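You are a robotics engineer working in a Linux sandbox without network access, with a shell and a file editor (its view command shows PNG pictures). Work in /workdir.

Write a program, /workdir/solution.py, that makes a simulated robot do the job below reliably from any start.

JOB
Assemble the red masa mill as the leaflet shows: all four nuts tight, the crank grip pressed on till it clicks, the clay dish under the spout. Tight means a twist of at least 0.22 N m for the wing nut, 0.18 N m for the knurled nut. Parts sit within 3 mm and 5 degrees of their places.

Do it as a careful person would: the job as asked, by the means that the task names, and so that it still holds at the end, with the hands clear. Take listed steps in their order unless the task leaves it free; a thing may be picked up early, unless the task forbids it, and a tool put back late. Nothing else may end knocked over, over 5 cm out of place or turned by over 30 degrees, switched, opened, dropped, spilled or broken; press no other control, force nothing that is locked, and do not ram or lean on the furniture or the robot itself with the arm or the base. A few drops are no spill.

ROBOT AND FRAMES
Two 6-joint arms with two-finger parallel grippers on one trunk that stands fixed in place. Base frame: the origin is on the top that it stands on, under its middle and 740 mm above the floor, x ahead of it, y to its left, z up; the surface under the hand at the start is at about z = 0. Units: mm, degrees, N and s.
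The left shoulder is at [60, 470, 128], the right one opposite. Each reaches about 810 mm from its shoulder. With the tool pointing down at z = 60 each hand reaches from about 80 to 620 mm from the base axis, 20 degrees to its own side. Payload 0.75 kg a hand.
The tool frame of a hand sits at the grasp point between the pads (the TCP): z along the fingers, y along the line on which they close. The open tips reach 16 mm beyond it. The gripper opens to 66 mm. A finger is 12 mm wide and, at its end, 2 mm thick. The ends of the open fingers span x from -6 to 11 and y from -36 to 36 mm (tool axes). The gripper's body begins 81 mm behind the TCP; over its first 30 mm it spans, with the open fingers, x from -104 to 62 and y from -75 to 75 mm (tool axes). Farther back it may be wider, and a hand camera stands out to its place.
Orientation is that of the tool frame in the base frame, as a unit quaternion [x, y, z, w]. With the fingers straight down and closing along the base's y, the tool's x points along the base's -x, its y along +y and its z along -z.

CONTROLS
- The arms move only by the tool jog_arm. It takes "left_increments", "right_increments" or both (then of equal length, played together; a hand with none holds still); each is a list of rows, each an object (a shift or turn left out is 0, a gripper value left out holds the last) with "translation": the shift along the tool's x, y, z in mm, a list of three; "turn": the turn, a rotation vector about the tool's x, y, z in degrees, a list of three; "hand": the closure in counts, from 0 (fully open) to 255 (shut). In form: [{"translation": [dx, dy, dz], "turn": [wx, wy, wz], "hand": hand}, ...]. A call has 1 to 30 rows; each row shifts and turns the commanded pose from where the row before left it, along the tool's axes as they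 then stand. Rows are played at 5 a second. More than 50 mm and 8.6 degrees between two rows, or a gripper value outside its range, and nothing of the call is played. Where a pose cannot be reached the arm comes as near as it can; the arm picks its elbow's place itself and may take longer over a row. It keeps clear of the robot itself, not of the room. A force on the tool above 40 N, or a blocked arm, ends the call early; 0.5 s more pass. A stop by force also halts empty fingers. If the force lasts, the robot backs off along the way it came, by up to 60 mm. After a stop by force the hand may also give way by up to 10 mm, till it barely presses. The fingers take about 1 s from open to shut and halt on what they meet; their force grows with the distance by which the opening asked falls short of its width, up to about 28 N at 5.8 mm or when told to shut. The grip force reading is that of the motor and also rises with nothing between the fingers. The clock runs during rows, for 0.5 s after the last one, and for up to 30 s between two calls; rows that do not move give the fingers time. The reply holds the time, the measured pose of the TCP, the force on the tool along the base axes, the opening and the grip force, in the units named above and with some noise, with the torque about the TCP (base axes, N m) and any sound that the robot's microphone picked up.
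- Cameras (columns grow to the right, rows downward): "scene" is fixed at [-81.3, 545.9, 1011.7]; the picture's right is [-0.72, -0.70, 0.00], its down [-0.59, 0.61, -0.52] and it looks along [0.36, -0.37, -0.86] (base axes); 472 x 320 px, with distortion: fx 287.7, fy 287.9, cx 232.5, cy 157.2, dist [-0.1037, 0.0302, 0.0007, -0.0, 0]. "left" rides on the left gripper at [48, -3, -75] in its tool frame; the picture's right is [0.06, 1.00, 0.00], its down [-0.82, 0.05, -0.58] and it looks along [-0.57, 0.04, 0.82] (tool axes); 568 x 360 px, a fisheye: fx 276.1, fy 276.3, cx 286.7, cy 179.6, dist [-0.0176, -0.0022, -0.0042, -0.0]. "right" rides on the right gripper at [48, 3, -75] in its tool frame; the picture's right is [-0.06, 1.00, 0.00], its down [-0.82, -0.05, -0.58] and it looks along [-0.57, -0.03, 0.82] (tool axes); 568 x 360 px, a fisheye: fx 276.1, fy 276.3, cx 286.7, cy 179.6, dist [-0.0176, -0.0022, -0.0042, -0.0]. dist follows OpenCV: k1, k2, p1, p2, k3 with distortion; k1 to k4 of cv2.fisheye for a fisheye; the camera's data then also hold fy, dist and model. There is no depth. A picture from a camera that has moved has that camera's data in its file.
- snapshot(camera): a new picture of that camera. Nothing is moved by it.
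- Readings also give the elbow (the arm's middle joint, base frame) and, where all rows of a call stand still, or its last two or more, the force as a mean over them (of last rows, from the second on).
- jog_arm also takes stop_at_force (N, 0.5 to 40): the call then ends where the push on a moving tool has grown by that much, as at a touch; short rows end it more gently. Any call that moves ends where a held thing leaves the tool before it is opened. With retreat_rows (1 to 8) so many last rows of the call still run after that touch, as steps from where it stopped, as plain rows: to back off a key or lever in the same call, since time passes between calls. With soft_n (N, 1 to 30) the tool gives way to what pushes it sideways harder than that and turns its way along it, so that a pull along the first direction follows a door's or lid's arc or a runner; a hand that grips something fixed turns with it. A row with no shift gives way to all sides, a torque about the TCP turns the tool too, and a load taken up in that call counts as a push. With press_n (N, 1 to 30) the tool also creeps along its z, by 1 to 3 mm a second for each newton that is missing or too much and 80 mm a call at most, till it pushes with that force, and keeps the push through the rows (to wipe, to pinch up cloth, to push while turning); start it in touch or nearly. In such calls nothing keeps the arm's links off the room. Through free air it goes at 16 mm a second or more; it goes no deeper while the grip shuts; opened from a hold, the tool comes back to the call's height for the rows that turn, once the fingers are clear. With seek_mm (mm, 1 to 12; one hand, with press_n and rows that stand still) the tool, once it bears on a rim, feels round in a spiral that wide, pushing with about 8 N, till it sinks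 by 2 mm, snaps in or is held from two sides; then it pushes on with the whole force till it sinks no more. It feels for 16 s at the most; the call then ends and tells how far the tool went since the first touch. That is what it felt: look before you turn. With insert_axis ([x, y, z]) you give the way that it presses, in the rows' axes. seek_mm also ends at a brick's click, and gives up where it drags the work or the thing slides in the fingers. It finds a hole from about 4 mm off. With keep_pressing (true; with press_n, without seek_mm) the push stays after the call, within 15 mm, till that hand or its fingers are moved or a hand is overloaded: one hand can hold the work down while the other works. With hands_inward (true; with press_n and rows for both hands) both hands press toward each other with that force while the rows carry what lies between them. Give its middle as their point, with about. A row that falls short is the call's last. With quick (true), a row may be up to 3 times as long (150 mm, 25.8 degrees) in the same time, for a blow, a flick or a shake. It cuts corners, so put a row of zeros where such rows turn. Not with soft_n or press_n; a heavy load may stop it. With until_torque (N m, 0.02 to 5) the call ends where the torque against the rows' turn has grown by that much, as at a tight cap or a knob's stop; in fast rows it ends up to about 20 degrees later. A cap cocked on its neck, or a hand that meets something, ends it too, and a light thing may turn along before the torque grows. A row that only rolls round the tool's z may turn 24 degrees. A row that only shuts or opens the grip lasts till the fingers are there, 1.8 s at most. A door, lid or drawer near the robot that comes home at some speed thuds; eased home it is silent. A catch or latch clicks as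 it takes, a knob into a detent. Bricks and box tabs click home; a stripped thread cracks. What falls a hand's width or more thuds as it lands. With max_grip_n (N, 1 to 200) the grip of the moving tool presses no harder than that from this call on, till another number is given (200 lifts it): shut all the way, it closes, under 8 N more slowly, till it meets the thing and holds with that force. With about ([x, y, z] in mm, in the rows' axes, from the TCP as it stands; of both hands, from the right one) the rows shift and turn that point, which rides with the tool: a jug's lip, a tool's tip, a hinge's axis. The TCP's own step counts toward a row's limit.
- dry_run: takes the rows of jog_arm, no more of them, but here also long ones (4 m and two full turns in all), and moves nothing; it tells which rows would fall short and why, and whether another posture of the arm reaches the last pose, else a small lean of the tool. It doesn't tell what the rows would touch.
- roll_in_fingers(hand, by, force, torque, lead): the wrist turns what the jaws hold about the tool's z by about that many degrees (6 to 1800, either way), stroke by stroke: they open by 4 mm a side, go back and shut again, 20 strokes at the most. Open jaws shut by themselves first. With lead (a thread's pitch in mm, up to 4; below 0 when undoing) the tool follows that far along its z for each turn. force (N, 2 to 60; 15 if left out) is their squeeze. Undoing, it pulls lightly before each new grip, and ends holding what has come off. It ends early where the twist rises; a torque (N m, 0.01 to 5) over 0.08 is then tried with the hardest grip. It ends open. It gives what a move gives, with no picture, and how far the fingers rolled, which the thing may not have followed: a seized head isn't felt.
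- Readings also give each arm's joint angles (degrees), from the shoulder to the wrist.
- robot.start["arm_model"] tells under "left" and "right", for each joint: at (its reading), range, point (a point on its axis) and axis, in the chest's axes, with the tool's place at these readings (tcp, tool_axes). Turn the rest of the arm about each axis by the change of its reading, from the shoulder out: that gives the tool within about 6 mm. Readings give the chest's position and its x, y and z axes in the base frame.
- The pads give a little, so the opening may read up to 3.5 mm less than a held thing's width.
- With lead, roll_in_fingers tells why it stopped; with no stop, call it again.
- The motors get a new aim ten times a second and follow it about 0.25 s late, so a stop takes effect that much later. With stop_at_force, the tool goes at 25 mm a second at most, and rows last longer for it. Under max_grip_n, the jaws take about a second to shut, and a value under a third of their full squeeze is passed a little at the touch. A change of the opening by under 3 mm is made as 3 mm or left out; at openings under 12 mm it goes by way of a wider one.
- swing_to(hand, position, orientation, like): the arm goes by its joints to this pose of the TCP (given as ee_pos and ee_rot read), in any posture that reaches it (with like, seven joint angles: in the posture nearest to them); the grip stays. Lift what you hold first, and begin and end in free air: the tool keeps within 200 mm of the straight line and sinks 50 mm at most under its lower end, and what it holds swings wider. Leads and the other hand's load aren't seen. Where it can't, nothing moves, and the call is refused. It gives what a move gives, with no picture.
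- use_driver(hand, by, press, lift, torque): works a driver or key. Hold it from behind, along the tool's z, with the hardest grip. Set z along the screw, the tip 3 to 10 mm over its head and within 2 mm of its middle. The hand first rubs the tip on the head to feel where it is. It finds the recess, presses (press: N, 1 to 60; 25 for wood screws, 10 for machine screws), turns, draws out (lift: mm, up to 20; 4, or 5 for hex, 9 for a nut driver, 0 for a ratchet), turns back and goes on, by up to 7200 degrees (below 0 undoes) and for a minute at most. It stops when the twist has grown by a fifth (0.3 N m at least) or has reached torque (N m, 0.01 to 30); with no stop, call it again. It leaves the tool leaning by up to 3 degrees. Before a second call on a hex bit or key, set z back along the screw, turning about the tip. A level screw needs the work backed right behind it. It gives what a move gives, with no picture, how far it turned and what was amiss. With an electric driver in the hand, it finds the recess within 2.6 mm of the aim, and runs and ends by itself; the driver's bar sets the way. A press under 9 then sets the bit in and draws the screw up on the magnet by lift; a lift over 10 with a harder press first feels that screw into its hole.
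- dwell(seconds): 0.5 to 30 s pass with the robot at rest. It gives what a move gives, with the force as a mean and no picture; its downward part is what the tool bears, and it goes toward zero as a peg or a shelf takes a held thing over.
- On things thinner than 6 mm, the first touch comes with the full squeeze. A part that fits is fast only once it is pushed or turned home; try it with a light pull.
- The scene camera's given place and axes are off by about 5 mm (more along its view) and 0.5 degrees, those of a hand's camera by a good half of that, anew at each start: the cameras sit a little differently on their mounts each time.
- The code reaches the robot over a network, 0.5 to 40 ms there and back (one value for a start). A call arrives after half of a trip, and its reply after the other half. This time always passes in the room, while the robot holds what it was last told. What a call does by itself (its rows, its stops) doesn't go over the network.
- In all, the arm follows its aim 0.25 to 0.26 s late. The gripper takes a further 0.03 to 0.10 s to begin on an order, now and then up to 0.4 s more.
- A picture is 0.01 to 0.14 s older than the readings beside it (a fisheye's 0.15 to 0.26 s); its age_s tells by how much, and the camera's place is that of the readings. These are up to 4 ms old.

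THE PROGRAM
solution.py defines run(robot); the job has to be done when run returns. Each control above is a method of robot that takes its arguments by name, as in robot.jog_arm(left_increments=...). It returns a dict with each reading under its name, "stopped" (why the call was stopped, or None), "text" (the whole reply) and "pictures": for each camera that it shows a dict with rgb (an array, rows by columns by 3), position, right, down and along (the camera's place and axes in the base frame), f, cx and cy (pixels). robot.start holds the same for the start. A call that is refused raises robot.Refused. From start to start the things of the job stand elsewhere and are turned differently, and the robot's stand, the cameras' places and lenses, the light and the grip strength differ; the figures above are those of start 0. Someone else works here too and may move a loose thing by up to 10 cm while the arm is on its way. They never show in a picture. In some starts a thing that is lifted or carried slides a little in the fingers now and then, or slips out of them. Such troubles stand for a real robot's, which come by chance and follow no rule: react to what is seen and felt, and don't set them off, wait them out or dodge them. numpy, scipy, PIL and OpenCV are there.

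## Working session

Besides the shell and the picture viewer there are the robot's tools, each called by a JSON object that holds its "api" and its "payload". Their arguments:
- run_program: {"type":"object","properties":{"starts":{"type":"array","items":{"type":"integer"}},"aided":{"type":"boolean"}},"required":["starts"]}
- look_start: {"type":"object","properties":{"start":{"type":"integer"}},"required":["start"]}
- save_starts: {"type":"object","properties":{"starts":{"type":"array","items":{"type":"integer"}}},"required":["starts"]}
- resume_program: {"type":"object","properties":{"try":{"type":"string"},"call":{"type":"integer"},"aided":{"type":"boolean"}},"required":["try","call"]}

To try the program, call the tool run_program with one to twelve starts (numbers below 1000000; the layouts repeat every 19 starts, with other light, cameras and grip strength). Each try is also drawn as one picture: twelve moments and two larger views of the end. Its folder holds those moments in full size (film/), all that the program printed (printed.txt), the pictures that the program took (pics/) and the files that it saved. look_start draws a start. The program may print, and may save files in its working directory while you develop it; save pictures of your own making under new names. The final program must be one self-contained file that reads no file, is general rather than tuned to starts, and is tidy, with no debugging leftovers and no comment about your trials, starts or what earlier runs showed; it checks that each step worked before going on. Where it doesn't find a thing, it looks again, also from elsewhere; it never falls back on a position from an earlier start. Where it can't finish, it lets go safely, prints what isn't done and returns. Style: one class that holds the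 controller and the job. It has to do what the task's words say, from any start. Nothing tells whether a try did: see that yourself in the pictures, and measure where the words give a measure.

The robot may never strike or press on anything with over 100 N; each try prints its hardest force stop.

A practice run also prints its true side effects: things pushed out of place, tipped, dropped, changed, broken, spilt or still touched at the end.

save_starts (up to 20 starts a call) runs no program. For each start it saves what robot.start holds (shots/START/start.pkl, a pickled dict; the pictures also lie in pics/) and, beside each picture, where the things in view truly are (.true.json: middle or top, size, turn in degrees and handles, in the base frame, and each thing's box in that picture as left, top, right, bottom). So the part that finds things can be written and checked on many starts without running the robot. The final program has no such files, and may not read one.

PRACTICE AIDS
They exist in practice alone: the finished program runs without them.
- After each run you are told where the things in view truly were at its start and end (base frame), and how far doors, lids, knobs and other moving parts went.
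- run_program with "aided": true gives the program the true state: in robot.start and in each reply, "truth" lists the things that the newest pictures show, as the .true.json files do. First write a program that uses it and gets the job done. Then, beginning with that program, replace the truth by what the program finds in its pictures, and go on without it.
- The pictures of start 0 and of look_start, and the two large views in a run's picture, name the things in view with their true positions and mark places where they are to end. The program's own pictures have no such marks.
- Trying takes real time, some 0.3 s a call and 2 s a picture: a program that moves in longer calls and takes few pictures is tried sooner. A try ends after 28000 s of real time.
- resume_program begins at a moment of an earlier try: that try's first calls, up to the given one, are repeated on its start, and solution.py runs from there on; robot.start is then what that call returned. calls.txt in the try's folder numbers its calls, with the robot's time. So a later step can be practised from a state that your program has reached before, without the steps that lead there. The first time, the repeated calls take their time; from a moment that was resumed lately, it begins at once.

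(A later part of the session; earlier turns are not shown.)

```bash
cd /workdir; cat src/e_parts.py src/f_plan.py
```

```text
# ----------------------------------------------------------------------------------------------
# The mill and its parts. Each has its origin in the middle of its underside, with z up.
# ----------------------------------------------------------------------------------------------

STUDS = [86.3 * direction(angle) for angle in (0, 120, 240)]
ROUND = range(0, 360, 15)
SQUARE = (0, 90, 180, 270)

# Redness, blueness and lightness beside the table's, and how widely each may differ.
BRASS = (0.37, -0.5, -0.35), (0.15, 0.25, 0.6)
WOOD = (0.31, -0.16, -0.04), (0.12, 0.15, 0.3)
GREY = (0.13, 0.07, 0), (0.07, 0.09, 0.4)
BLACK = (0.1, 0.14, -0.95), (0.08, 0.1, 0.35)
BROWN = (0.57, -0.2, -0.25), (0.2, 0.17, 0.4)
RED = (0.9, 0, -0.65), (0.3, 0.15, 0.4)
TELLING = ('dish', 'gasket', 'bridge', 'bronze bush', 'nylon bush', 'block', 'upper plate', 'hopper', 'grinding plate', 'wiper',
           'crank', 'crank grip', 'knurled nut', 'worm', 'wing nut')


def mill_shape():
    shape = Shape().turned([(11, 47), (11, 61), (59.8, 61), (59.8, 89.8), (70, 89.8), (70, 92.8), (75, 92.8), (74, 89.8),
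                            (74, 50), (40, 50), (40, 8.2)], rings=(1, 3, 6, 8), flanks=(7,))
    for stud in STUDS:
        shape.turned([(0, 116), (2.8, 116), (2.8, 89.1)], stud[:2], rings=(1,))
        shape.turned([(0, 89.1), (13.2, 89.1), (13.2, 75), (0, 75)], stud[:2], rings=(1,))
    for side in (1, -1):
        shape.turned([(0, 198.7), (4, 198.7), (4, 180.7), (7.3, 180.7), (7.3, 23), (13, 23), (13, 8.2)], (0, side * 108.3),
                     rings=(1, 3), flanks=(1, 3))
        shape.box((-11.9, side * 121.7, 0), (11.9, side * 142.1, 6.1))
    return shape.box((-51.4, -121.7, 0), (51.4, 121.7, 8.2)).box((-103, -30, 50), (-66, 30, 74), edges='')


def block_shape():
    return Shape().box((-69, -34.8, 0), (30, 34.8, 27)).box((-53.6, -24.4, 27), (-43.4, 24.4, 36.5))


def bush_shape(flange, body, length):
    profile = [(6.2, 0), (body, 0), (body, length), (flange, length), (flange, length + 10), (7.5, length + 10),
               (6.2, length + 8.7), (6.2, 0)]
    return Shape().turned(profile, rings=(1, 3, 4, 6), flanks=(1, 3))


def spindle_shape():
    shape = Shape().turned([(0, 182), (2.9, 182), (2.9, 166.4)], rings=(1,))
    shape.turned([(0, 153.2), (6, 153.2), (6, 90)], rings=(1,)).turned([(0, 0), (6, 0), (6, 20)], rings=(1,))
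    shape.box((-7, -7, 20), (7, 7, 87.5), edges='z').square(14, 87.5)
    return shape.box((-4.1, -4.1, 153.2), (4.1, 4.1, 166.4), edges='z').square(8.2, 166.4)


def wiper_shape():
    shape = Shape().turned([(0, 9), (16.2, 9), (16.2, 18), (0, 18)]).square(14.4, 18)
    for angle in SQUARE:
        shape.box((16.5, -1.7, 0), (56, 1.7, 18), upright(0, 0, 0, angle))
    return shape


def plate_shape():
    return Shape().turned([(0, 0), (50, 0), (50, 10), (14.8, 10), (14.8, 24), (0, 24)], rings=(1, 2, 4)).square(14.4, 24)


def worm_shape():
    shape = Shape().turned([(0, 0), (12.4, 0), (12.4, 34), (0, 34)], rings=(2,), flanks=()).square(14.2, 34)
    return shape.turned([(12.4, 1), (16.5, 2), (16.5, 28), (12.4, 30)], rings=(), flanks=())


def upper_shape():
    shape = Shape().turned([(20.7, 0), (73.5, 0), (73.5, 10), (26.5, 10), (26.5, 30), (20.7, 30), (20.7, 0)],
                           rings=(1, 2, 4, 5), flanks=(3,))
    for stud in STUDS:
        shape.turned([(3.6, 0), (11.6, 0), (11.6, 10), (3.6, 10), (3.6, 0)], stud[:2], rings=(2, 3), flanks=())
    return shape


def wing_nut_shape():
    shape = Shape().turned([(3.1, 0), (6.8, 0), (6.8, 10.3), (3.1, 10.3), (3.1, 0)], rings=(1, 2, 3), flanks=(1,))
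    wing = np.array([(6.8, 0, 2.8), (11.8, 0, 5.8), (16.3, 0, 11.3), (16.3, 0, 16.6), (14.5, 0, 18.4), (8.9, 0, 18.4),
                     (6.8, 0, 10.3)])
    for end in (1, -1):
        faces = [wing * (end, 1, 1) + (0, side, 0) for side in (1.8, -1.8)]
        shape.path(*faces[0]).path(*faces[1]).path(faces[0][3], faces[1][3]).solid(np.vstack(faces))
    return shape


def bridge_shape():
    shape = Shape().turned([(10.3, 0), (18.5, 0), (18.5, 14), (11.3, 14), (10.3, 13), (10.3, 0)], rings=(1, 2, 4), flanks=(1,))
    for end in (1, -1):
        shape.turned([(4.3, 0), (11.9, 0), (11.9, 14), (5.3, 14), (4.3, 13), (4.3, 0)], (end * 108, 0), (1, 2, 4), (1,))
        shape.box((end * 15, -9, 1), (end * 100, 9, 12.5), edges='x')
    return shape


def crank_shape():
    shape = Shape().turned([(0, 0), (14, 0), (14, 14), (0, 14)]).square(8.6, 14).box((12, -6.6, 0), (100, 6.6, 8.2), edges='x')
    return shape.turned([(0, 0), (12.4, 0), (12.4, 8.9), (3.6, 8.9), (3.6, 29.5), (0, 29.5)], (110.5, 0), rings=(1, 2, 4))


def ring_shape(inner, outer, height):
    return Shape().turned([(inner, 0), (outer, 0), (outer, height), (inner, height), (inner, 0)], rings=(1, 2, 3), flanks=())


def hopper_shape():
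    return Shape().turned([(27, 0), (30, 0), (30, 20), (63, 70), (60.5, 70), (27, 20), (27, 0)], rings=(1, 3, 4, 5), flanks=(1, 2))


def knurled_nut_shape():
    return Shape().turned([(0, 0), (13.7, 0), (13.7, 13), (8, 14.5), (0, 15)], rings=(1, 2), flanks=(1,))


def grip_shape():
    return Shape().turned([(0, 0), (11.6, 0), (11.7, 23), (13.9, 33.3), (9, 42), (0, 42)], rings=(1, 3, 4), flanks=(1, 2, 3))


def dish_shape():
    return Shape().turned([(0, 0), (34, 0), (46, 10), (55, 39), (52, 39), (43, 12), (32, 4), (0, 4)], rings=(2, 3, 4), flanks=(2,))


Grip = collections.namedtuple('Grip', 'cost tool width')


def holds(width, point, leans, azimuths=(0,), spins=ROUND, slant=0, cost=0):
    """Grips whose fingertips reach down to a point, with a cost that grows along the list of leans."""
    grips = []
    for (rank, lean), azimuth, spin in itertools.product(enumerate(leans), azimuths, spins):
        pinch = pose(point + UP * (4 * np.cos(lean * DEG) + 5 * abs(np.sin(lean * DEG))), tool_axes(azimuth, lean))
        tipped = pose(point, rotation((slant * DEG, 0, 0))) @ pose(np.negative(point))
        grips.append(Grip(cost + rank / 2, upright(0, 0, 0, spin) @ tipped @ pinch @ inverse(PINCH), width))
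    return grips


@dataclasses.dataclass(eq=False)
class Thing:
    """A part: its looks, how it is held and fitted, and its place in the base frame or in a hand."""

    name: str
    shape: Shape
    colour: tuple
    period: float = 0           # the turn after which it looks the same; 0 if it is round
    grips: list = ()
    onto: str = 'mill'          # what it is fitted to
    seat: np.ndarray = None     # its place on that
    turns: tuple = ROUND        # the turns at which it fits its seat
    gates: tuple = ()           # heights over the seat at which it enters a narrow fit
    perch: float = 0            # the height over the seat at which it rests before it is screwed or pressed home
    drop: float = 0             # how far above the seat the fingers may have to let go
    rest: float = 0             # its height as it lies ready
    stand: tuple = None         # what it lies ready on, and where on that
    place: np.ndarray = None
    holder: Arm = None
    turn: float = 0
    seated: bool = False

    def __post_init__(self):
        self.fine, self.coarse = self.shape.cloud(3), self.shape.cloud(8)
        self.size = np.linalg.norm(self.coarse, axis=1).max()

    def where(self):
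        return self.place if self.holder is None else self.holder.tool() @ self.place


def make_things():
    """The mill, the block that the spindle stands in, and the parts in the order of the leaflet."""
    any_lean, steep = (0, 10, -10, 20, -20, 30, 40, 45), (-45, -40, 45, 50, -50, 40, 35, 55, 30, 20)
    wing_nut_grips = [grip for spin in (0, 15, -15, 30, -30, 45, -45)
                      for grip in holds(13, (0, 0, 3), any_lean, (0, 180), (spin,), cost=(spin / 25) ** 2)]
    crank_grips = [grip for x in (26, 50, 80) for grip in holds(13, (x, 0, 3), any_lean, (0, 180), (0,), cost=x / 13 - 2)]
    return [
        Thing('mill', mill_shape(), RED, 360),
        Thing('block', block_shape(), WOOD, 360),
        Thing('bronze bush', bush_shape(15.7, 10.6, 12), BRASS, 0, holds(31, (0, 0, 15), any_lean),
              'mill', upright(0, 0, 49), gates=(12,)),
        Thing('spindle', spindle_shape(), GREY, 90, holds(13, (0, 0, 72), (55, 50, 60, 65), spins=SQUARE),
              'mill', upright(0, 0, 49, 28), SQUARE, (21.5,), stand=('block', upright(0, 0, 7))),
        Thing('wiper', wiper_shape(), GREY, 90, holds(31, (0, 0, 9), steep, (45,), SQUARE),
              'spindle', upright(0, 0, 14), SQUARE, (139, 74), drop=50),
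        Thing('grinding plate', plate_shape(), GREY, 90, holds(29, (0, 0, 13), steep),
              'spindle', upright(0, 0, 32), SQUARE, (121, 56), drop=40),
        Thing('worm', worm_shape(), GREY, 90, holds(32, (0, 0, 17), steep),
              'spindle', upright(0, 0, 56), SQUARE, (97, 32), drop=20),
        Thing('gasket', ring_shape(59.8, 69.5, 4), BROWN, 0, holds(9, (0, 64.6, -1), any_lean, (0, 180)),
              'mill', upright(0, 0, 90), drop=10, rest=14),
        Thing('upper plate', upper_shape(), GREY, 120, holds(53, (0, 0, 14), steep),
              'mill', upright(0, 0, 94), (0, 120, 240), (45, 22)),
        *(Thing('wing nut', wing_nut_shape(), BRASS, 180, wing_nut_grips,
                'mill', pose(stud + UP * 104), gates=(12,), perch=6) for stud in STUDS),
        Thing('hopper', hopper_shape(), GREY, 0, holds(2, (0, 52.8, 56.7), (0, 10, -10), (0, 180), slant=-33.5),
              'mill', upright(0, 0, 104), gates=(20,)),
        Thing('bridge', bridge_shape(), RED, 180, holds(36, (0, 0, 4), any_lean, spins=(0, 180))
              + holds(36, (0, 0, 4), any_lean, spins=(-30, 30, 150, 210), cost=2),
              'mill', upright(0, 0, 180.7, 90), (0, 180), (18,)),
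        Thing('nylon bush', bush_shape(14.7, 9.6, 14), BLACK, 0, holds(29, (0, 0, 17), any_lean),
              'spindle', upright(0, 0, 131.7), gates=(34.7, 21.3, 14)),
        Thing('crank', crank_shape(), GREY, 360, crank_grips + holds(7, (110.5, 0, 12), any_lean, range(0, 360, 30), (0,), cost=6),
              'spindle', upright(0, 0, 155.7), SQUARE, (26.3, 10.7)),
        Thing('washer', ring_shape(3.4, 11.9, 3), GREY, 0, holds(23, (0, 0, -2), any_lean),
              'spindle', upright(0, 0, 169.7), gates=(12.3,), drop=8, stand=('block', upright(-48.5, 0, 37))),
        Thing('knurled nut', knurled_nut_shape(), BLACK, 0, holds(27, (0, 0, 4), any_lean),
              'spindle', upright(0, 0, 172.7), gates=(9.3,), perch=4),
        Thing('crank grip', grip_shape(), BROWN, 0, holds(24, (0, 0, 16), any_lean),
              'crank', upright(110.5, 0, 8.9), gates=(20.6,), perch=4),
        Thing('dish', dish_shape(), BROWN, 0, holds(3, (0, 49.3, 25), (0, 10, 20, -10), (0, 180), slant=-17),
              'mill', upright(-110, 0, 0)),
    ]


# ----------------------------------------------------------------------------------------------
# Searching: several views put together into a plan of the table, in which the parts are sought.
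# ----------------------------------------------------------------------------------------------

class Plan:
    """Edges and colours of a patch of the table as seen from above, level by level."""

    CELL = 1.5

    def __init__(self, views, low, high):
        self.views, self.layers = views, {}
        self.knots = np.dstack(np.meshgrid(*(np.arange(a, b, 8 * self.CELL) for a, b in zip(low, high)), indexing='ij'))
        self.places = cv2.resize(self.knots, None, fx=8, fy=8)
        self.free, self.tints = np.ones(self.places.shape[:2], np.float32), []
        for view in views:
            red, green, blue = np.moveaxis(np.log(view.image + 10), 2, 0)
            around = cv2.medianBlur(view.image[..., 1].astype(np.uint8), 61)
            tint = np.dstack([red - green, blue - green, green - np.log(around + np.float32(10))])
            table = tint[(view.open > 0) & (red - green < -0.06) & (blue < green)]
            self.tints.append(tint - np.median(table, axis=0) if len(table) > 3000 else tint)

    def layer(self, height):
        """Five channels: the edges' strength by their doubled angle, redness, blueness and lightness."""
        if height not in self.layers:
            total, weights = np.zeros(self.places.shape[:2] + (5,), np.float32), np.full(self.places.shape[:2], 0.1, np.float32)
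            for view, tint in zip(self.views, self.tints):
                points = carry(inverse(view.eye()), np.insert(self.knots, 2, height, axis=2))
                near = (300 / np.linalg.norm(points, axis=2)) ** 4 * view.shows(points)
                if near.max() > 0.2:
                    box = tuple(slice(i.min(), i.max() + 1) for i in np.nonzero(near > 0.2))
                    pixels, near = (cv2.resize(a[box].astype(np.float32), None, fx=8, fy=8) for a in (view.project(points), near))
                    box = tuple(slice(8 * part.start, 8 * part.stop) for part in box)
                    weight = near * cv2.erode(view.at(view.open, pixels, cv2.INTER_NEAREST), None)
                    colours = view.at(tint, pixels)
                    dx, dy = (cv2.Scharr(colours, -1, *way) / 32 for way in ((0, 1), (1, 0)))
                    xx, yy, xy = (cv2.transform(a * b, np.ones((1, 3))) for a, b in ((dx, dx), (dy, dy), (dx, dy)))
                    edges = np.dstack([xx - yy, 2 * xy]) / (xx + yy + 0.05 ** 2)[..., None]
                    total[box] += np.dstack([edges, colours]) * weight[..., None]
                    weights[box] += weight
            self.layers[height] = cv2.split(cv2.GaussianBlur(total / weights[..., None], (0, 0), 0.6))
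        return self.layers[height]

    def strike(self, points):
        """Leaves out the cells under these points, which belong to something known."""
        cells = np.round((points[:, :2] - self.places[8, 8]) / self.CELL).astype(int) + 8
        taken = np.zeros_like(self.free)
        taken[tuple(cells[((cells >= 0) & (cells < taken.shape)).all(1)].T)] = 1
        self.free *= 1 - cv2.dilate(taken, np.ones((5, 5)))

    def add(self, score, image, point, factor):
        """Adds to each cell's score what the image holds at a point's distance from it."""
        i, j = np.round(point[:2] / self.CELL).astype(int)
        rows, columns = score.shape
        to = score[max(-i, 0):rows - max(i, 0), max(-j, 0):columns - max(j, 0)]
        cv2.scaleAdd(image[max(i, 0):rows - max(-i, 0), max(j, 0):columns - max(-j, 0)], factor, to, to)

    def candidates(self, thing, count):
        """The places where the plan looks most like the thing, each with its score."""
        eye, draw = UP * 1e4, np.random.default_rng(0)
        edges, tangents = thing.shape.outline(eye, self.CELL)
        level = draw.permutation(np.nonzero((abs(tangents[:, 2]) < 0.3) & ~thing.shape.hides(edges, eye))[0])[:60]
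        face = draw.permutation(thing.fine[~thing.shape.hides(thing.fine, eye, 0.1)])[:30]
        *heights, middle = 5 * np.round((np.r_[edges[level, 2], face[:, 2].mean()] + thing.rest) / 5)
        layers = {height: [channel * self.free for channel in self.layer(height)[:2]] for height in set(heights)}
        unlike = sum(((tint - mean) / width) ** 2 for tint, mean, width in zip(self.layer(middle)[2:], *thing.colour))
        likeness = np.exp(-unlike / 2) * self.free
        best, yaws = np.full((2, *likeness.shape), -1.0)
        for yaw in np.arange(0, thing.period or 1, 3 * self.CELL / thing.size / DEG):
            turn, score = upright(0, 0, 0, yaw), np.zeros_like(likeness)
            for point in carry(turn, face):
                self.add(score, likeness, point, 1 / len(face))
            for point, (x, y, _), height in zip(carry(turn, edges[level]), carry(turn, tangents[level]), heights):
                self.add(score, layers[height][0], point, (y * y - x * x) / len(level))
                self.add(score, layers[height][1], point, -2 * x * y / len(level))
            yaws[score > best] = yaw
            best = np.maximum(best, score)
        found = []
        for _ in range(count):
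            cell = np.unravel_index(best.argmax(), best.shape)
            found.append((best[cell], upright(*self.places[cell], thing.rest, yaws[cell])))
            best[np.linalg.norm(self.places - self.places[cell], axis=2) < 20] = -1
        return found
```

```bash
cd /workdir; sed -n 1,420p src/g_job.py
```

```text
# ----------------------------------------------------------------------------------------------
# The controller and the job.
# ----------------------------------------------------------------------------------------------

ROOMY = 16.0      # mm kept clear around a hand that travels
TALLEST = 200.0   # nothing on the table is higher; the hands stay above it till they have seen the table
FAR = 40.0        # gaps wider than this count alike
LEAFLET = loft((0, 535, 760, 125, 600), (275, 670, 700, 125, 600))    # the corner that the leaflet leans in
TABLE = (40, -420), (700, 660)     # the part of the table that the hands can reach
ON_TABLE = spread(3, 3, 1.5, 0.4, 0.4, 4)   # the doubt about a part that was just found,
IN_HAND = spread(1.5, 1.5, 1.5, 2, 2, 3)    # about one that was just taken,
SEATED = spread(0.5, 0.5, 0.7, 0.3, 0.3, 2)   # and about one that was just fitted


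class Trouble(Exception):
    """A step did not go as it should."""


@dataclasses.dataclass(order=True)
class Way:
    """How an arm takes a thing to a goal, over which it lets go by the drop. Ways compare by their cost."""

    cost: float
    arm: Arm = dataclasses.field(default=None, compare=False)
    grip: Grip = dataclasses.field(default=None, compare=False)
    goal: np.ndarray = dataclasses.field(default=None, compare=False)
    drop: float = 0
    final: bool = True


def span(a, b):
    """Roughly how far a hand's parts move between two poses."""
    return max(np.linalg.norm(a[:3, 3] - b[:3, 3]), 4.5 * np.linalg.norm(rotation_vector(inverse(a) @ b)) / DEG)


def closure(width):
    return int(round(255 * (1 - np.clip(width / OPEN, 0, 1))))


class MillAssembler:
    def __init__(self, robot):
        self.robot, self.reply = robot, robot.start
        self.left, self.right = self.arms = [Arm(side, robot.start) for side in ('left', 'right')]
        self.things = make_things()
        self.named = {thing.name: thing for thing in self.things}
        self.mill = self.named['mill']
        self.belief = Belief([(arm, name) for arm in self.arms for name in ('offsets', 'mount', 'bias')]
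                             + [(thing, 'place') for thing in self.things])
        self.floor = TALLEST
        self.fixtures = Shape().turned([(45, 0), (45, 700)], (-10, 0)).solid(LEAFLET).cloud(12)

    def other(self, arm):
        return self.right if arm is self.left else self.left

    # Moving ------------------------------------------------------------------------------------

    def order(self, control, **arguments):
        self.reply = getattr(self.robot, control)(**arguments)
        for arm in self.arms:
            arm.read(self.reply)
        return self.reply

    def take_over(self, arm):
        """Sets the arm's command to where the arm stands, so that later rows start from a known pose."""
        aim = arm.joints + arm.lags(arm.joints)[0]
        tool = arm.forward(aim)
        self.order('swing_to', hand=arm.side, position=tool[:3, 3].tolist(),
                   orientation=Rotation.from_matrix(tool[:3, :3]).as_quat().tolist(), like=np.insert(aim, 2, 0).tolist())
        arm.aim = aim

    @staticmethod
    def rows(arm, aims):
        """The rows that lead the command through these joint aims."""
        rows, tools = [], [arm.forward(aim) for aim in [arm.aim, *aims]]
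        for a, b in zip(tools, tools[1:]):
            count = int(span(a, b) // 38) + 1
            for i in range(count):
                step = to_twist(inverse(between(a, b, i / count)) @ between(a, b, (i + 1) / count))
                rows.append({'translation': step[:3].tolist(), 'turn': (step[3:] / DEG).tolist()})
        return rows

    def play(self, arm, aims, width=None, rest=0, **options):
        rows = self.rows(arm, aims) + [{'translation': [0, 0, 0]} for _ in range(rest)]
        if width is not None:
            rows[0]['hand'] = closure(width)
        arm.aim = aims[-1] if len(aims) else arm.aim
        for first in range(0, len(rows), 30):
            reply = self.order('jog_arm', **{arm.side + '_increments': rows[first:first + 30]}, **options)
            if reply['stopped'] or 'out of reach' in reply['text']:
                self.take_over(arm)
                raise Trouble(f"the {arm.side} arm stopped: {reply['stopped'] or 'out of reach'}")

    def glide(self, arm, way, pace, rest=0, lead=None):
        """Follows joint waypoints at a pace in mm a row, leading each joint by its friction and sag.

        With a lead the tool is taken to be in touch, so that falling short teaches nothing about the sag."""
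        way = np.array([arm.joints, *way])
        tools = [arm.forward(joints) for joints in way]
        lengths = np.array([span(a, b) + 1e-3 for a, b in zip(tools, tools[1:])])
        middles = np.cumsum(lengths) - lengths / 2
        limits = np.r_[np.broadcast_to(pace, len(lengths)), 5, 5]
        paces = np.sqrt((limits ** 2 + 16 * abs(middles[:, None] - np.r_[middles, 0, lengths.sum()])).min(1))
        clock = np.r_[0, np.cumsum(lengths / paces)]
        times = np.linspace(0, clock[-1], int(np.ceil(clock[-1])) + 1)
        samples = np.transpose([np.interp(times, clock, column) for column in way.T])
        extra = np.zeros(6) if lead is None else lead
        sag, play = arm.lags(arm.joints)
        side, aims = np.clip((arm.aim - arm.joints - sag) / play, -1, 1), []
        for before, joints in zip(samples, samples[1:]):
            side, (sag, play) = np.clip(side + (joints - before) / 0.06, -1, 1), arm.lags(joints)
            aims.append(joints + sag + side * play + extra)
        self.play(arm, aims, rest=rest)
        if lead is None:
            arm.sag = arm.sag + 0.25 * np.clip(way[-1] - arm.joints, -1, 1) * (abs(side) == 1)

    @staticmethod
    def line(arm, start, end):
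        """Joint waypoints along a straight line; None where some of it is out of reach."""
        count = int(span(start, end) // 8) + 1
        way = [arm.joints_for(between(start, end, (i + 1) / count), 0) for i in range(count)]
        return None if any(joints is None for joints in way) else way

    def slide(self, arm, tool, pace=10, **options):
        way = self.line(arm, arm.tool(), tool)
        if way is None:
            raise Trouble(f'the {arm.side} arm cannot reach along its way')
        self.glide(arm, way, pace, **options)

    def set_fingers(self, arm, width):
        self.play(arm, [], width, rest=1)

    # Keeping clear -----------------------------------------------------------------------------

    def obstacles(self, arm, without=(), more=()):
        clouds = [carry(thing.where(), thing.fine) for thing in self.things
                  if thing.place is not None and thing.holder is not arm and thing not in without]
        clouds += [] if self.other(arm) in without else [self.other(arm).cloud(self.other(arm).joints)]
        return cKDTree(np.vstack([*clouds, *more, self.fixtures]), balanced_tree=False, compact_nodes=False)

    @staticmethod
    def gap(obstacles, points, limit=FAR):
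        return min(obstacles.query(points, distance_upper_bound=limit)[0].min(), limit)

    def hand_gap(self, arm, obstacles, joints, width, step=4, limit=FAR):
        """The room around the hand and arm. Fingertips need less of it than the rest."""
        cloud = hand_cloud(round(width), step)
        points = carry(arm.tool(joints), cloud)
        gaps = np.minimum(obstacles.query(points, distance_upper_bound=limit)[0], points[:, 2] - self.floor)
        gaps += np.clip(cloud[:, 2] / 2, 0, 6) * (gaps > 1.8)
        return min(gaps.min(), limit, self.gap(obstacles, arm.links(joints)[:24], limit + 35) - 35)

    def load_gap(self, arm, obstacles, joints):
        if arm.load is None:
            return FAR
        points = carry(arm.tool(joints) @ arm.load.place, arm.load.coarse)
        return min(self.gap(obstacles, points), points[:, 2].min())

    def gaps(self, arm, obstacles, joints, width):
        return np.array([self.hand_gap(arm, obstacles, joints, width, limit=ROOMY + 3), self.load_gap(arm, obstacles, joints)])

    def leg(self, arm, obstacles, joints, width, way):
        """Waypoints along a straight line, each with its room, until there is enough room or the line is blocked."""
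        start, widest, steps = arm.tool(joints), self.gaps(arm, obstacles, joints, width), []
        for distance in range(6, 260, 6):
            joints = arm.joints_for(shifted(start, way * distance), 0)
            if joints is None:
                break
            gaps = self.gaps(arm, obstacles, joints, width)
            if (gaps < np.where(widest > 4, 2.2, 0)).any():
                break
            steps.append((joints, gaps.min()))
            widest[0] = max(widest[0], gaps[0] - 1)
            if gaps.min() >= ROOMY:
                break
        return steps

    def way_out(self, arm, obstacles, joints, width):
        """Waypoints from a tight place to where there is room to travel; None if there is no such way."""
        first, start = self.gaps(arm, obstacles, joints, width), arm.tool(joints)
        if first.min() >= ROOMY:
            return []
        back, home = -start[:3, 2], unit((arm.shoulder - start[:3, 3]) * (1, 1, 0))
        corners = [[]] if first.min() > 6 else []
        for way in [UP] if first[1] < 6 else [UP, back] if arm.load else [back, UP]:
            steps = self.leg(arm, obstacles, joints, width, way)
            if steps and steps[-1][1] >= ROOMY:
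                return [step[0] for step in steps]
            corners = [steps[:end] for end in range(len(steps), 0, -3) if steps[end - 1][1] > 6][:3] + corners
        for steps, way in itertools.product(corners, (UP + home, home, *(UP / 2 + direction(heading(home) + turn) for turn in (70, -70)))):
            steps = steps + self.leg(arm, obstacles, steps[-1][0] if steps else joints, width, unit(way))
            if steps and steps[-1][1] >= ROOMY:
                return [step[0] for step in steps]
        return None

    def crossing(self, arm, obstacles, start, end, width):
        """Waypoints and their room on the straight way between two postures; None if it is not clear."""
        count = int(max(span(arm.forward(start), arm.forward(end)), 6 * abs(end - start).max()) // 15) + 1
        way, gaps = np.linspace(start, end, count + 1)[1:], []
        for joints in way:
            gaps.append(min(self.hand_gap(arm, obstacles, joints, width, 8), self.load_gap(arm, obstacles, joints)))
            if gaps[-1] < ROOMY - 3 or joints[4] < 8:
                return None
        return list(zip(way, gaps))

    def route(self, arm, obstacles, start, end, width):
        """A clear way between two roomy postures: straight, else over raised or drawn-in ones."""
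        def detour(joints, up, inward):
            wrist = arm.links(joints)[0] - arm.shoulder
            moved = wrist + UP * up - inward * unit(wrist * (1, 1, 0))
            return arm.joints_for(shifted(arm.tool(joints), moved * min(1, 580 / np.linalg.norm(moved)) - wrist))

        middle = (start + end) / 2
        shifts = [(up, inward) for up in (0, 40, 80, 140, 210, 280) for inward in (0, 70, 150)][1:]
        options = [[]] + [[detour(joints, *shift)] for shift in shifts for joints in (middle, start, end)]
        options += [[detour(start, *a), detour(end, *b)] for a in shifts[2::2] for b in shifts[2::2]]
        options = [[start, *vias, end] for vias in options if all(via is not None for via in vias)]
        crossing = functools.lru_cache(None)(lambda a, b: self.crossing(arm, obstacles, np.array(a), np.array(b), width))
        for stops in sorted(options, key=lambda stops: (abs(np.diff(stops, axis=0)) * (3, 3, 2, 1, 1, 1)).max(1).sum()):
            legs = list(zip(map(tuple, stops), map(tuple, stops[1:])))
            if all(crossing(*leg) for leg in legs):
                return [point for leg in legs for point in crossing(*leg)]
        return None

    def leave(self, arm):
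        """Takes a hand out of a tight place."""
        out = self.way_out(arm, self.obstacles(arm), arm.joints, arm.width)
        if out is None:
            raise Trouble(f'the {arm.side} hand finds no way out')
        if out:
            self.glide(arm, out, 12)

    def travel(self, arm, tool, width=None, rest=1):
        """Takes the tool to a pose anywhere, clear of everything that is known."""
        if width is not None and abs(width - arm.width) > 3:
            self.leave(arm)
            self.set_fingers(arm, width)
        obstacles, goal = self.obstacles(arm), arm.joints_for(tool, 0)
        if goal is None or self.hand_gap(arm, obstacles, goal, arm.width) < 1.5:
            raise Trouble(f'the {arm.side} arm cannot reach its goal')
        out, back = (self.way_out(arm, obstacles, joints, arm.width) for joints in (arm.joints, goal))
        middle = None
        if out is not None and back is not None:
            middle = self.route(arm, obstacles, ([arm.joints] + out)[-1], ([goal] + back)[-1], arm.width)
        if middle is None:
            raise Trouble(f'the {arm.side} arm finds no clear way')
        way = out + [joints for joints, _ in middle] + ([goal] + back)[-2::-1]
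        self.glide(arm, way, [12] * len(out) + [np.clip(gap, 12, 34) for _, gap in middle] + [12] * len(back), rest)
        arm.bias = np.eye(4)
        self.belief.reset((arm, 'bias'), spread(0.6, 0.6, 0.6, 0.15, 0.15, 0.15))

    # Seeing ------------------------------------------------------------------------------------

    def snapshot(self, arm):
        """A picture with the arm, joints and opening that it was taken with."""
        picture = self.robot.snapshot(camera=arm.side)['pictures'][arm.side]
        arm.joints = arm.matched(arm.joints, 0.5, camera_pose(picture) @ inverse(arm.given_mount), 0.02)
        return picture, arm, arm.joints, arm.width

    @staticmethod
    def view(snapshot):
        picture, arm, joints, width = snapshot
        view = View(picture, arm, joints)
        for polygon in finger_covers(width):
            view.cover(carry(inverse(arm.mount), polygon))
        return view

    @staticmethod
    def arm_terms(arm, joints, frame, sign):
        """How the arm's errors move its tool, as a twist in this frame."""
        return [((arm, 'offsets'), sign * adjoint(inverse(frame)) @ arm.twists(joints + arm.offsets)),
                ((arm, 'bias'), sign * adjoint(inverse(frame) @ arm.tool(joints)))]

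    def dependence(self, view, thing):
        """How all the unknowns move a thing as this view shows it."""
        arm, place = view.arm, thing.where()
        terms = [((thing, 'place'), np.eye(6)), ((arm, 'mount'), -adjoint(inverse(place) @ view.eye()))]
        terms += self.arm_terms(arm, view.joints, place, -1)
        if thing.holder:
            terms += self.arm_terms(thing.holder, thing.holder.joints, place, 1)
        return self.belief.dependence(terms)

    def hiders(self, view, thing):
        """The shapes, in the camera's frame, that may stand before a thing."""
        eye, into, other = view.eye()[:3, 3], inverse(view.eye()), self.other(view.arm)
        way = thing.where()[:3, 3] - eye
        hiders = [(hand_shape(round(other.width)), into @ other.tool())]
        for near in self.things:
            if near is not thing and near.place is not None:
                off = near.where()[:3, 3] - eye
                if np.linalg.norm(off - way * np.clip(off @ way / (way @ way), 0, 1)) < near.size + thing.size:
                    hiders.append((near.shape, into @ near.where()))
        return hiders

    def locate(self, view, thing, least=0.35):
        """Looks for a thing where it is believed to be, and improves all beliefs if it is seen there."""
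        expected, dependence = inverse(view.eye()) @ thing.where(), self.dependence(view, thing)
        fit = view.fit(thing.shape, expected, self.belief.doubt(dependence), self.hiders(view, thing))
        if fit is None or fit.support < least or self.belief.surprise(dependence, *fit.evidence(expected)) > 5:
            return None
        self.belief.update(dependence, *fit.evidence(expected))
        return fit

    def look(self, arms, things):
        """Takes a picture with each hand and returns the things that were seen."""
        views = [self.view(self.snapshot(arm)) for arm in arms]
        return {thing for thing in things for view in views if self.locate(view, thing)}

    def believe(self, thing, place, doubt, holder=None):
        if thing.holder:
            thing.holder.load = None
        thing.place, thing.holder = place, holder
        if holder:
            holder.load = thing
        self.belief.reset((thing, 'place'), doubt)

    @staticmethod
    def viewpoint(arm, target, distance, azimuth, lean, roll=0):
        """The tool pose whose camera has the target at this distance, ahead of the fingertips."""
        sight = unit((-0.3, 0, 0.95))
        axes = tool_axes(azimuth, lean) @ rotation(sight * roll * DEG)
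        return pose(target - axes @ (arm.mount[:3, 3] + sight * distance), axes)

    def bearing(self, arm, point):
        return heading(point - arm.shoulder)

    def park(self, arm):
        home = pose(arm.shoulder * (1, 1, 0) + 260 * direction(-15 * np.sign(arm.shoulder[1])) + UP * 290,
                    tool_axes(-15 * np.sign(arm.shoulder[1]), 20))
        if span(arm.tool(), home) > 30:
            self.travel(arm, home, rest=0)

    # Searching ---------------------------------------------------------------------------------

    @staticmethod
    def nearest(views, point, count):
        """The views that show a point from closest by."""
        showing = [view for view in views if view.shows(carry(inverse(view.eye()), [point]))[0]]
        return sorted(showing, key=lambda view: np.linalg.norm(view.eye()[:3, 3] - point))[:count]

    def support(self, views, thing):
        """How well the nearest views bear out that a thing is about where it is believed to be."""
        doubt = spread(1.5, 1.5, 0.3, 0.1, 0.1, 2)
        fits = [view.fit(thing.shape, inverse(view.eye()) @ thing.place, doubt, self.hiders(view, thing), 2)
                for view in self.nearest(views, thing.place[:3, 3] + UP * 15, 3)]
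        return np.mean([fit.support for fit in fits if fit] or [0])

    def put(self, thing, place):
        """Takes a thing to stand here, with whatever still rides on it, and returns them all."""
        self.believe(thing, place, ON_TABLE)
        riders = [rider for rider in self.things if rider.stand and rider.stand[0] == thing.name]
        for rider in riders:
            self.believe(rider, None if place is None else place @ rider.stand[1], ON_TABLE)
        return [thing] + riders

    def search(self, snapshots, things, low, high):
        """Seeks things on a patch of the table, the most telling first, and returns those not found."""
        views = [self.view(snapshot) for snapshot in snapshots]
        for view in views:
            view.blot(carry(inverse(view.eye()) @ self.mill.place, self.mill.fine))
        plan = Plan(views, low, high)
        plan.free[(plan.places > LEAFLET[0, :2] + (10, 0)).all(2)] = 0
        for thing in things:
            self.put(thing, None)
        for thing in self.things:
            if thing.place is not None and not thing.holder:
                points = carry(thing.place, thing.fine)
                plan.strike(points[points[:, 2] < 45])
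        for thing in sorted(things, key=lambda thing: TELLING.index(thing.name)):
            rated = [(score + np.mean([self.support(views, each) for each in self.put(thing, place)]), place)
                     for score, place in plan.candidates(thing, 4)]
            rating, place = max(rated, key=lambda entry: entry[0])
            for each in self.put(thing, place if rating > 1.05 else None):
                if each.place is not None:
                    for view in self.nearest(views, place[:3, 3] + UP * 15, 3):
                        self.locate(view, each)
                    plan.strike(carry(each.place, each.fine))
        return [thing for thing in things if thing.place is None]

    # Calibrating -------------------------------------------------------------------------------

    def learn_mount(self, snapshot):
        """The fingers show in their own camera's picture and tell how it sits on the hand."""
        picture, arm, joints, width = snapshot
        dependence, expected = self.belief.dependence([((arm, 'mount'), -adjoint(arm.mount))]), inverse(arm.mount)
        fit = View(picture, arm, joints).fit(finger_edges(width), expected, self.belief.doubt(dependence))
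        if fit and fit.support > 0.6:
            self.belief.update(dependence, *fit.evidence(expected))

    def doubt_arms(self, share):
        for arm in self.arms:
            self.belief.reset((arm, 'offsets'), np.diag(share * np.array([1.3, 0.5, 0.5, 3, 3, 3])) ** 2)
            self.belief.reset((arm, 'mount'), share ** 2 * spread(2.5, 2.5, 4, 0.3, 0.3, 0.3))

    def learn_from_mill(self, snapshot):
        arm = snapshot[1]
        self.belief.reset((arm, 'bias'), spread(0.3, 0.3, 0.3, 0.08, 0.08, 0.08))
        fit = self.locate(self.view(snapshot), self.mill, 0.45)
        arm.bias = np.eye(4)
        return fit

    def photograph(self, arm, target, distance, turn=0, leans=(-10, 5, 20, 35), roll=0):
        """A snapshot of the target from the nearest viewpoint like this that has room; None if none has."""
        obstacles = self.obstacles(arm)
        for farther, lean in itertools.product((0, 30, 60, 100, 140), leans):
            tool = self.viewpoint(arm, target, distance + farther, self.bearing(arm, target) + turn, lean, roll)
            joints = arm.joints_for(tool, 6)
            if joints is not None and self.hand_gap(arm, obstacles, joints, arm.width, 8) > ROOMY + 4:
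                self.travel(arm, tool, rest=2)
                return self.snapshot(arm)
        return None

    def survey(self):
        """Pictures of the whole table, from above."""
        targets = {self.right: [(220, -60), (370, -90), (540, -160), (350, -290), (190, -270)],
                   self.left: [(440, 520), (260, 470), (440, 300), (250, 260), (230, 70), (380, 110)]}
        snapshots = []
        for arm in (self.right, self.left):
            self.park(self.other(arm))
```

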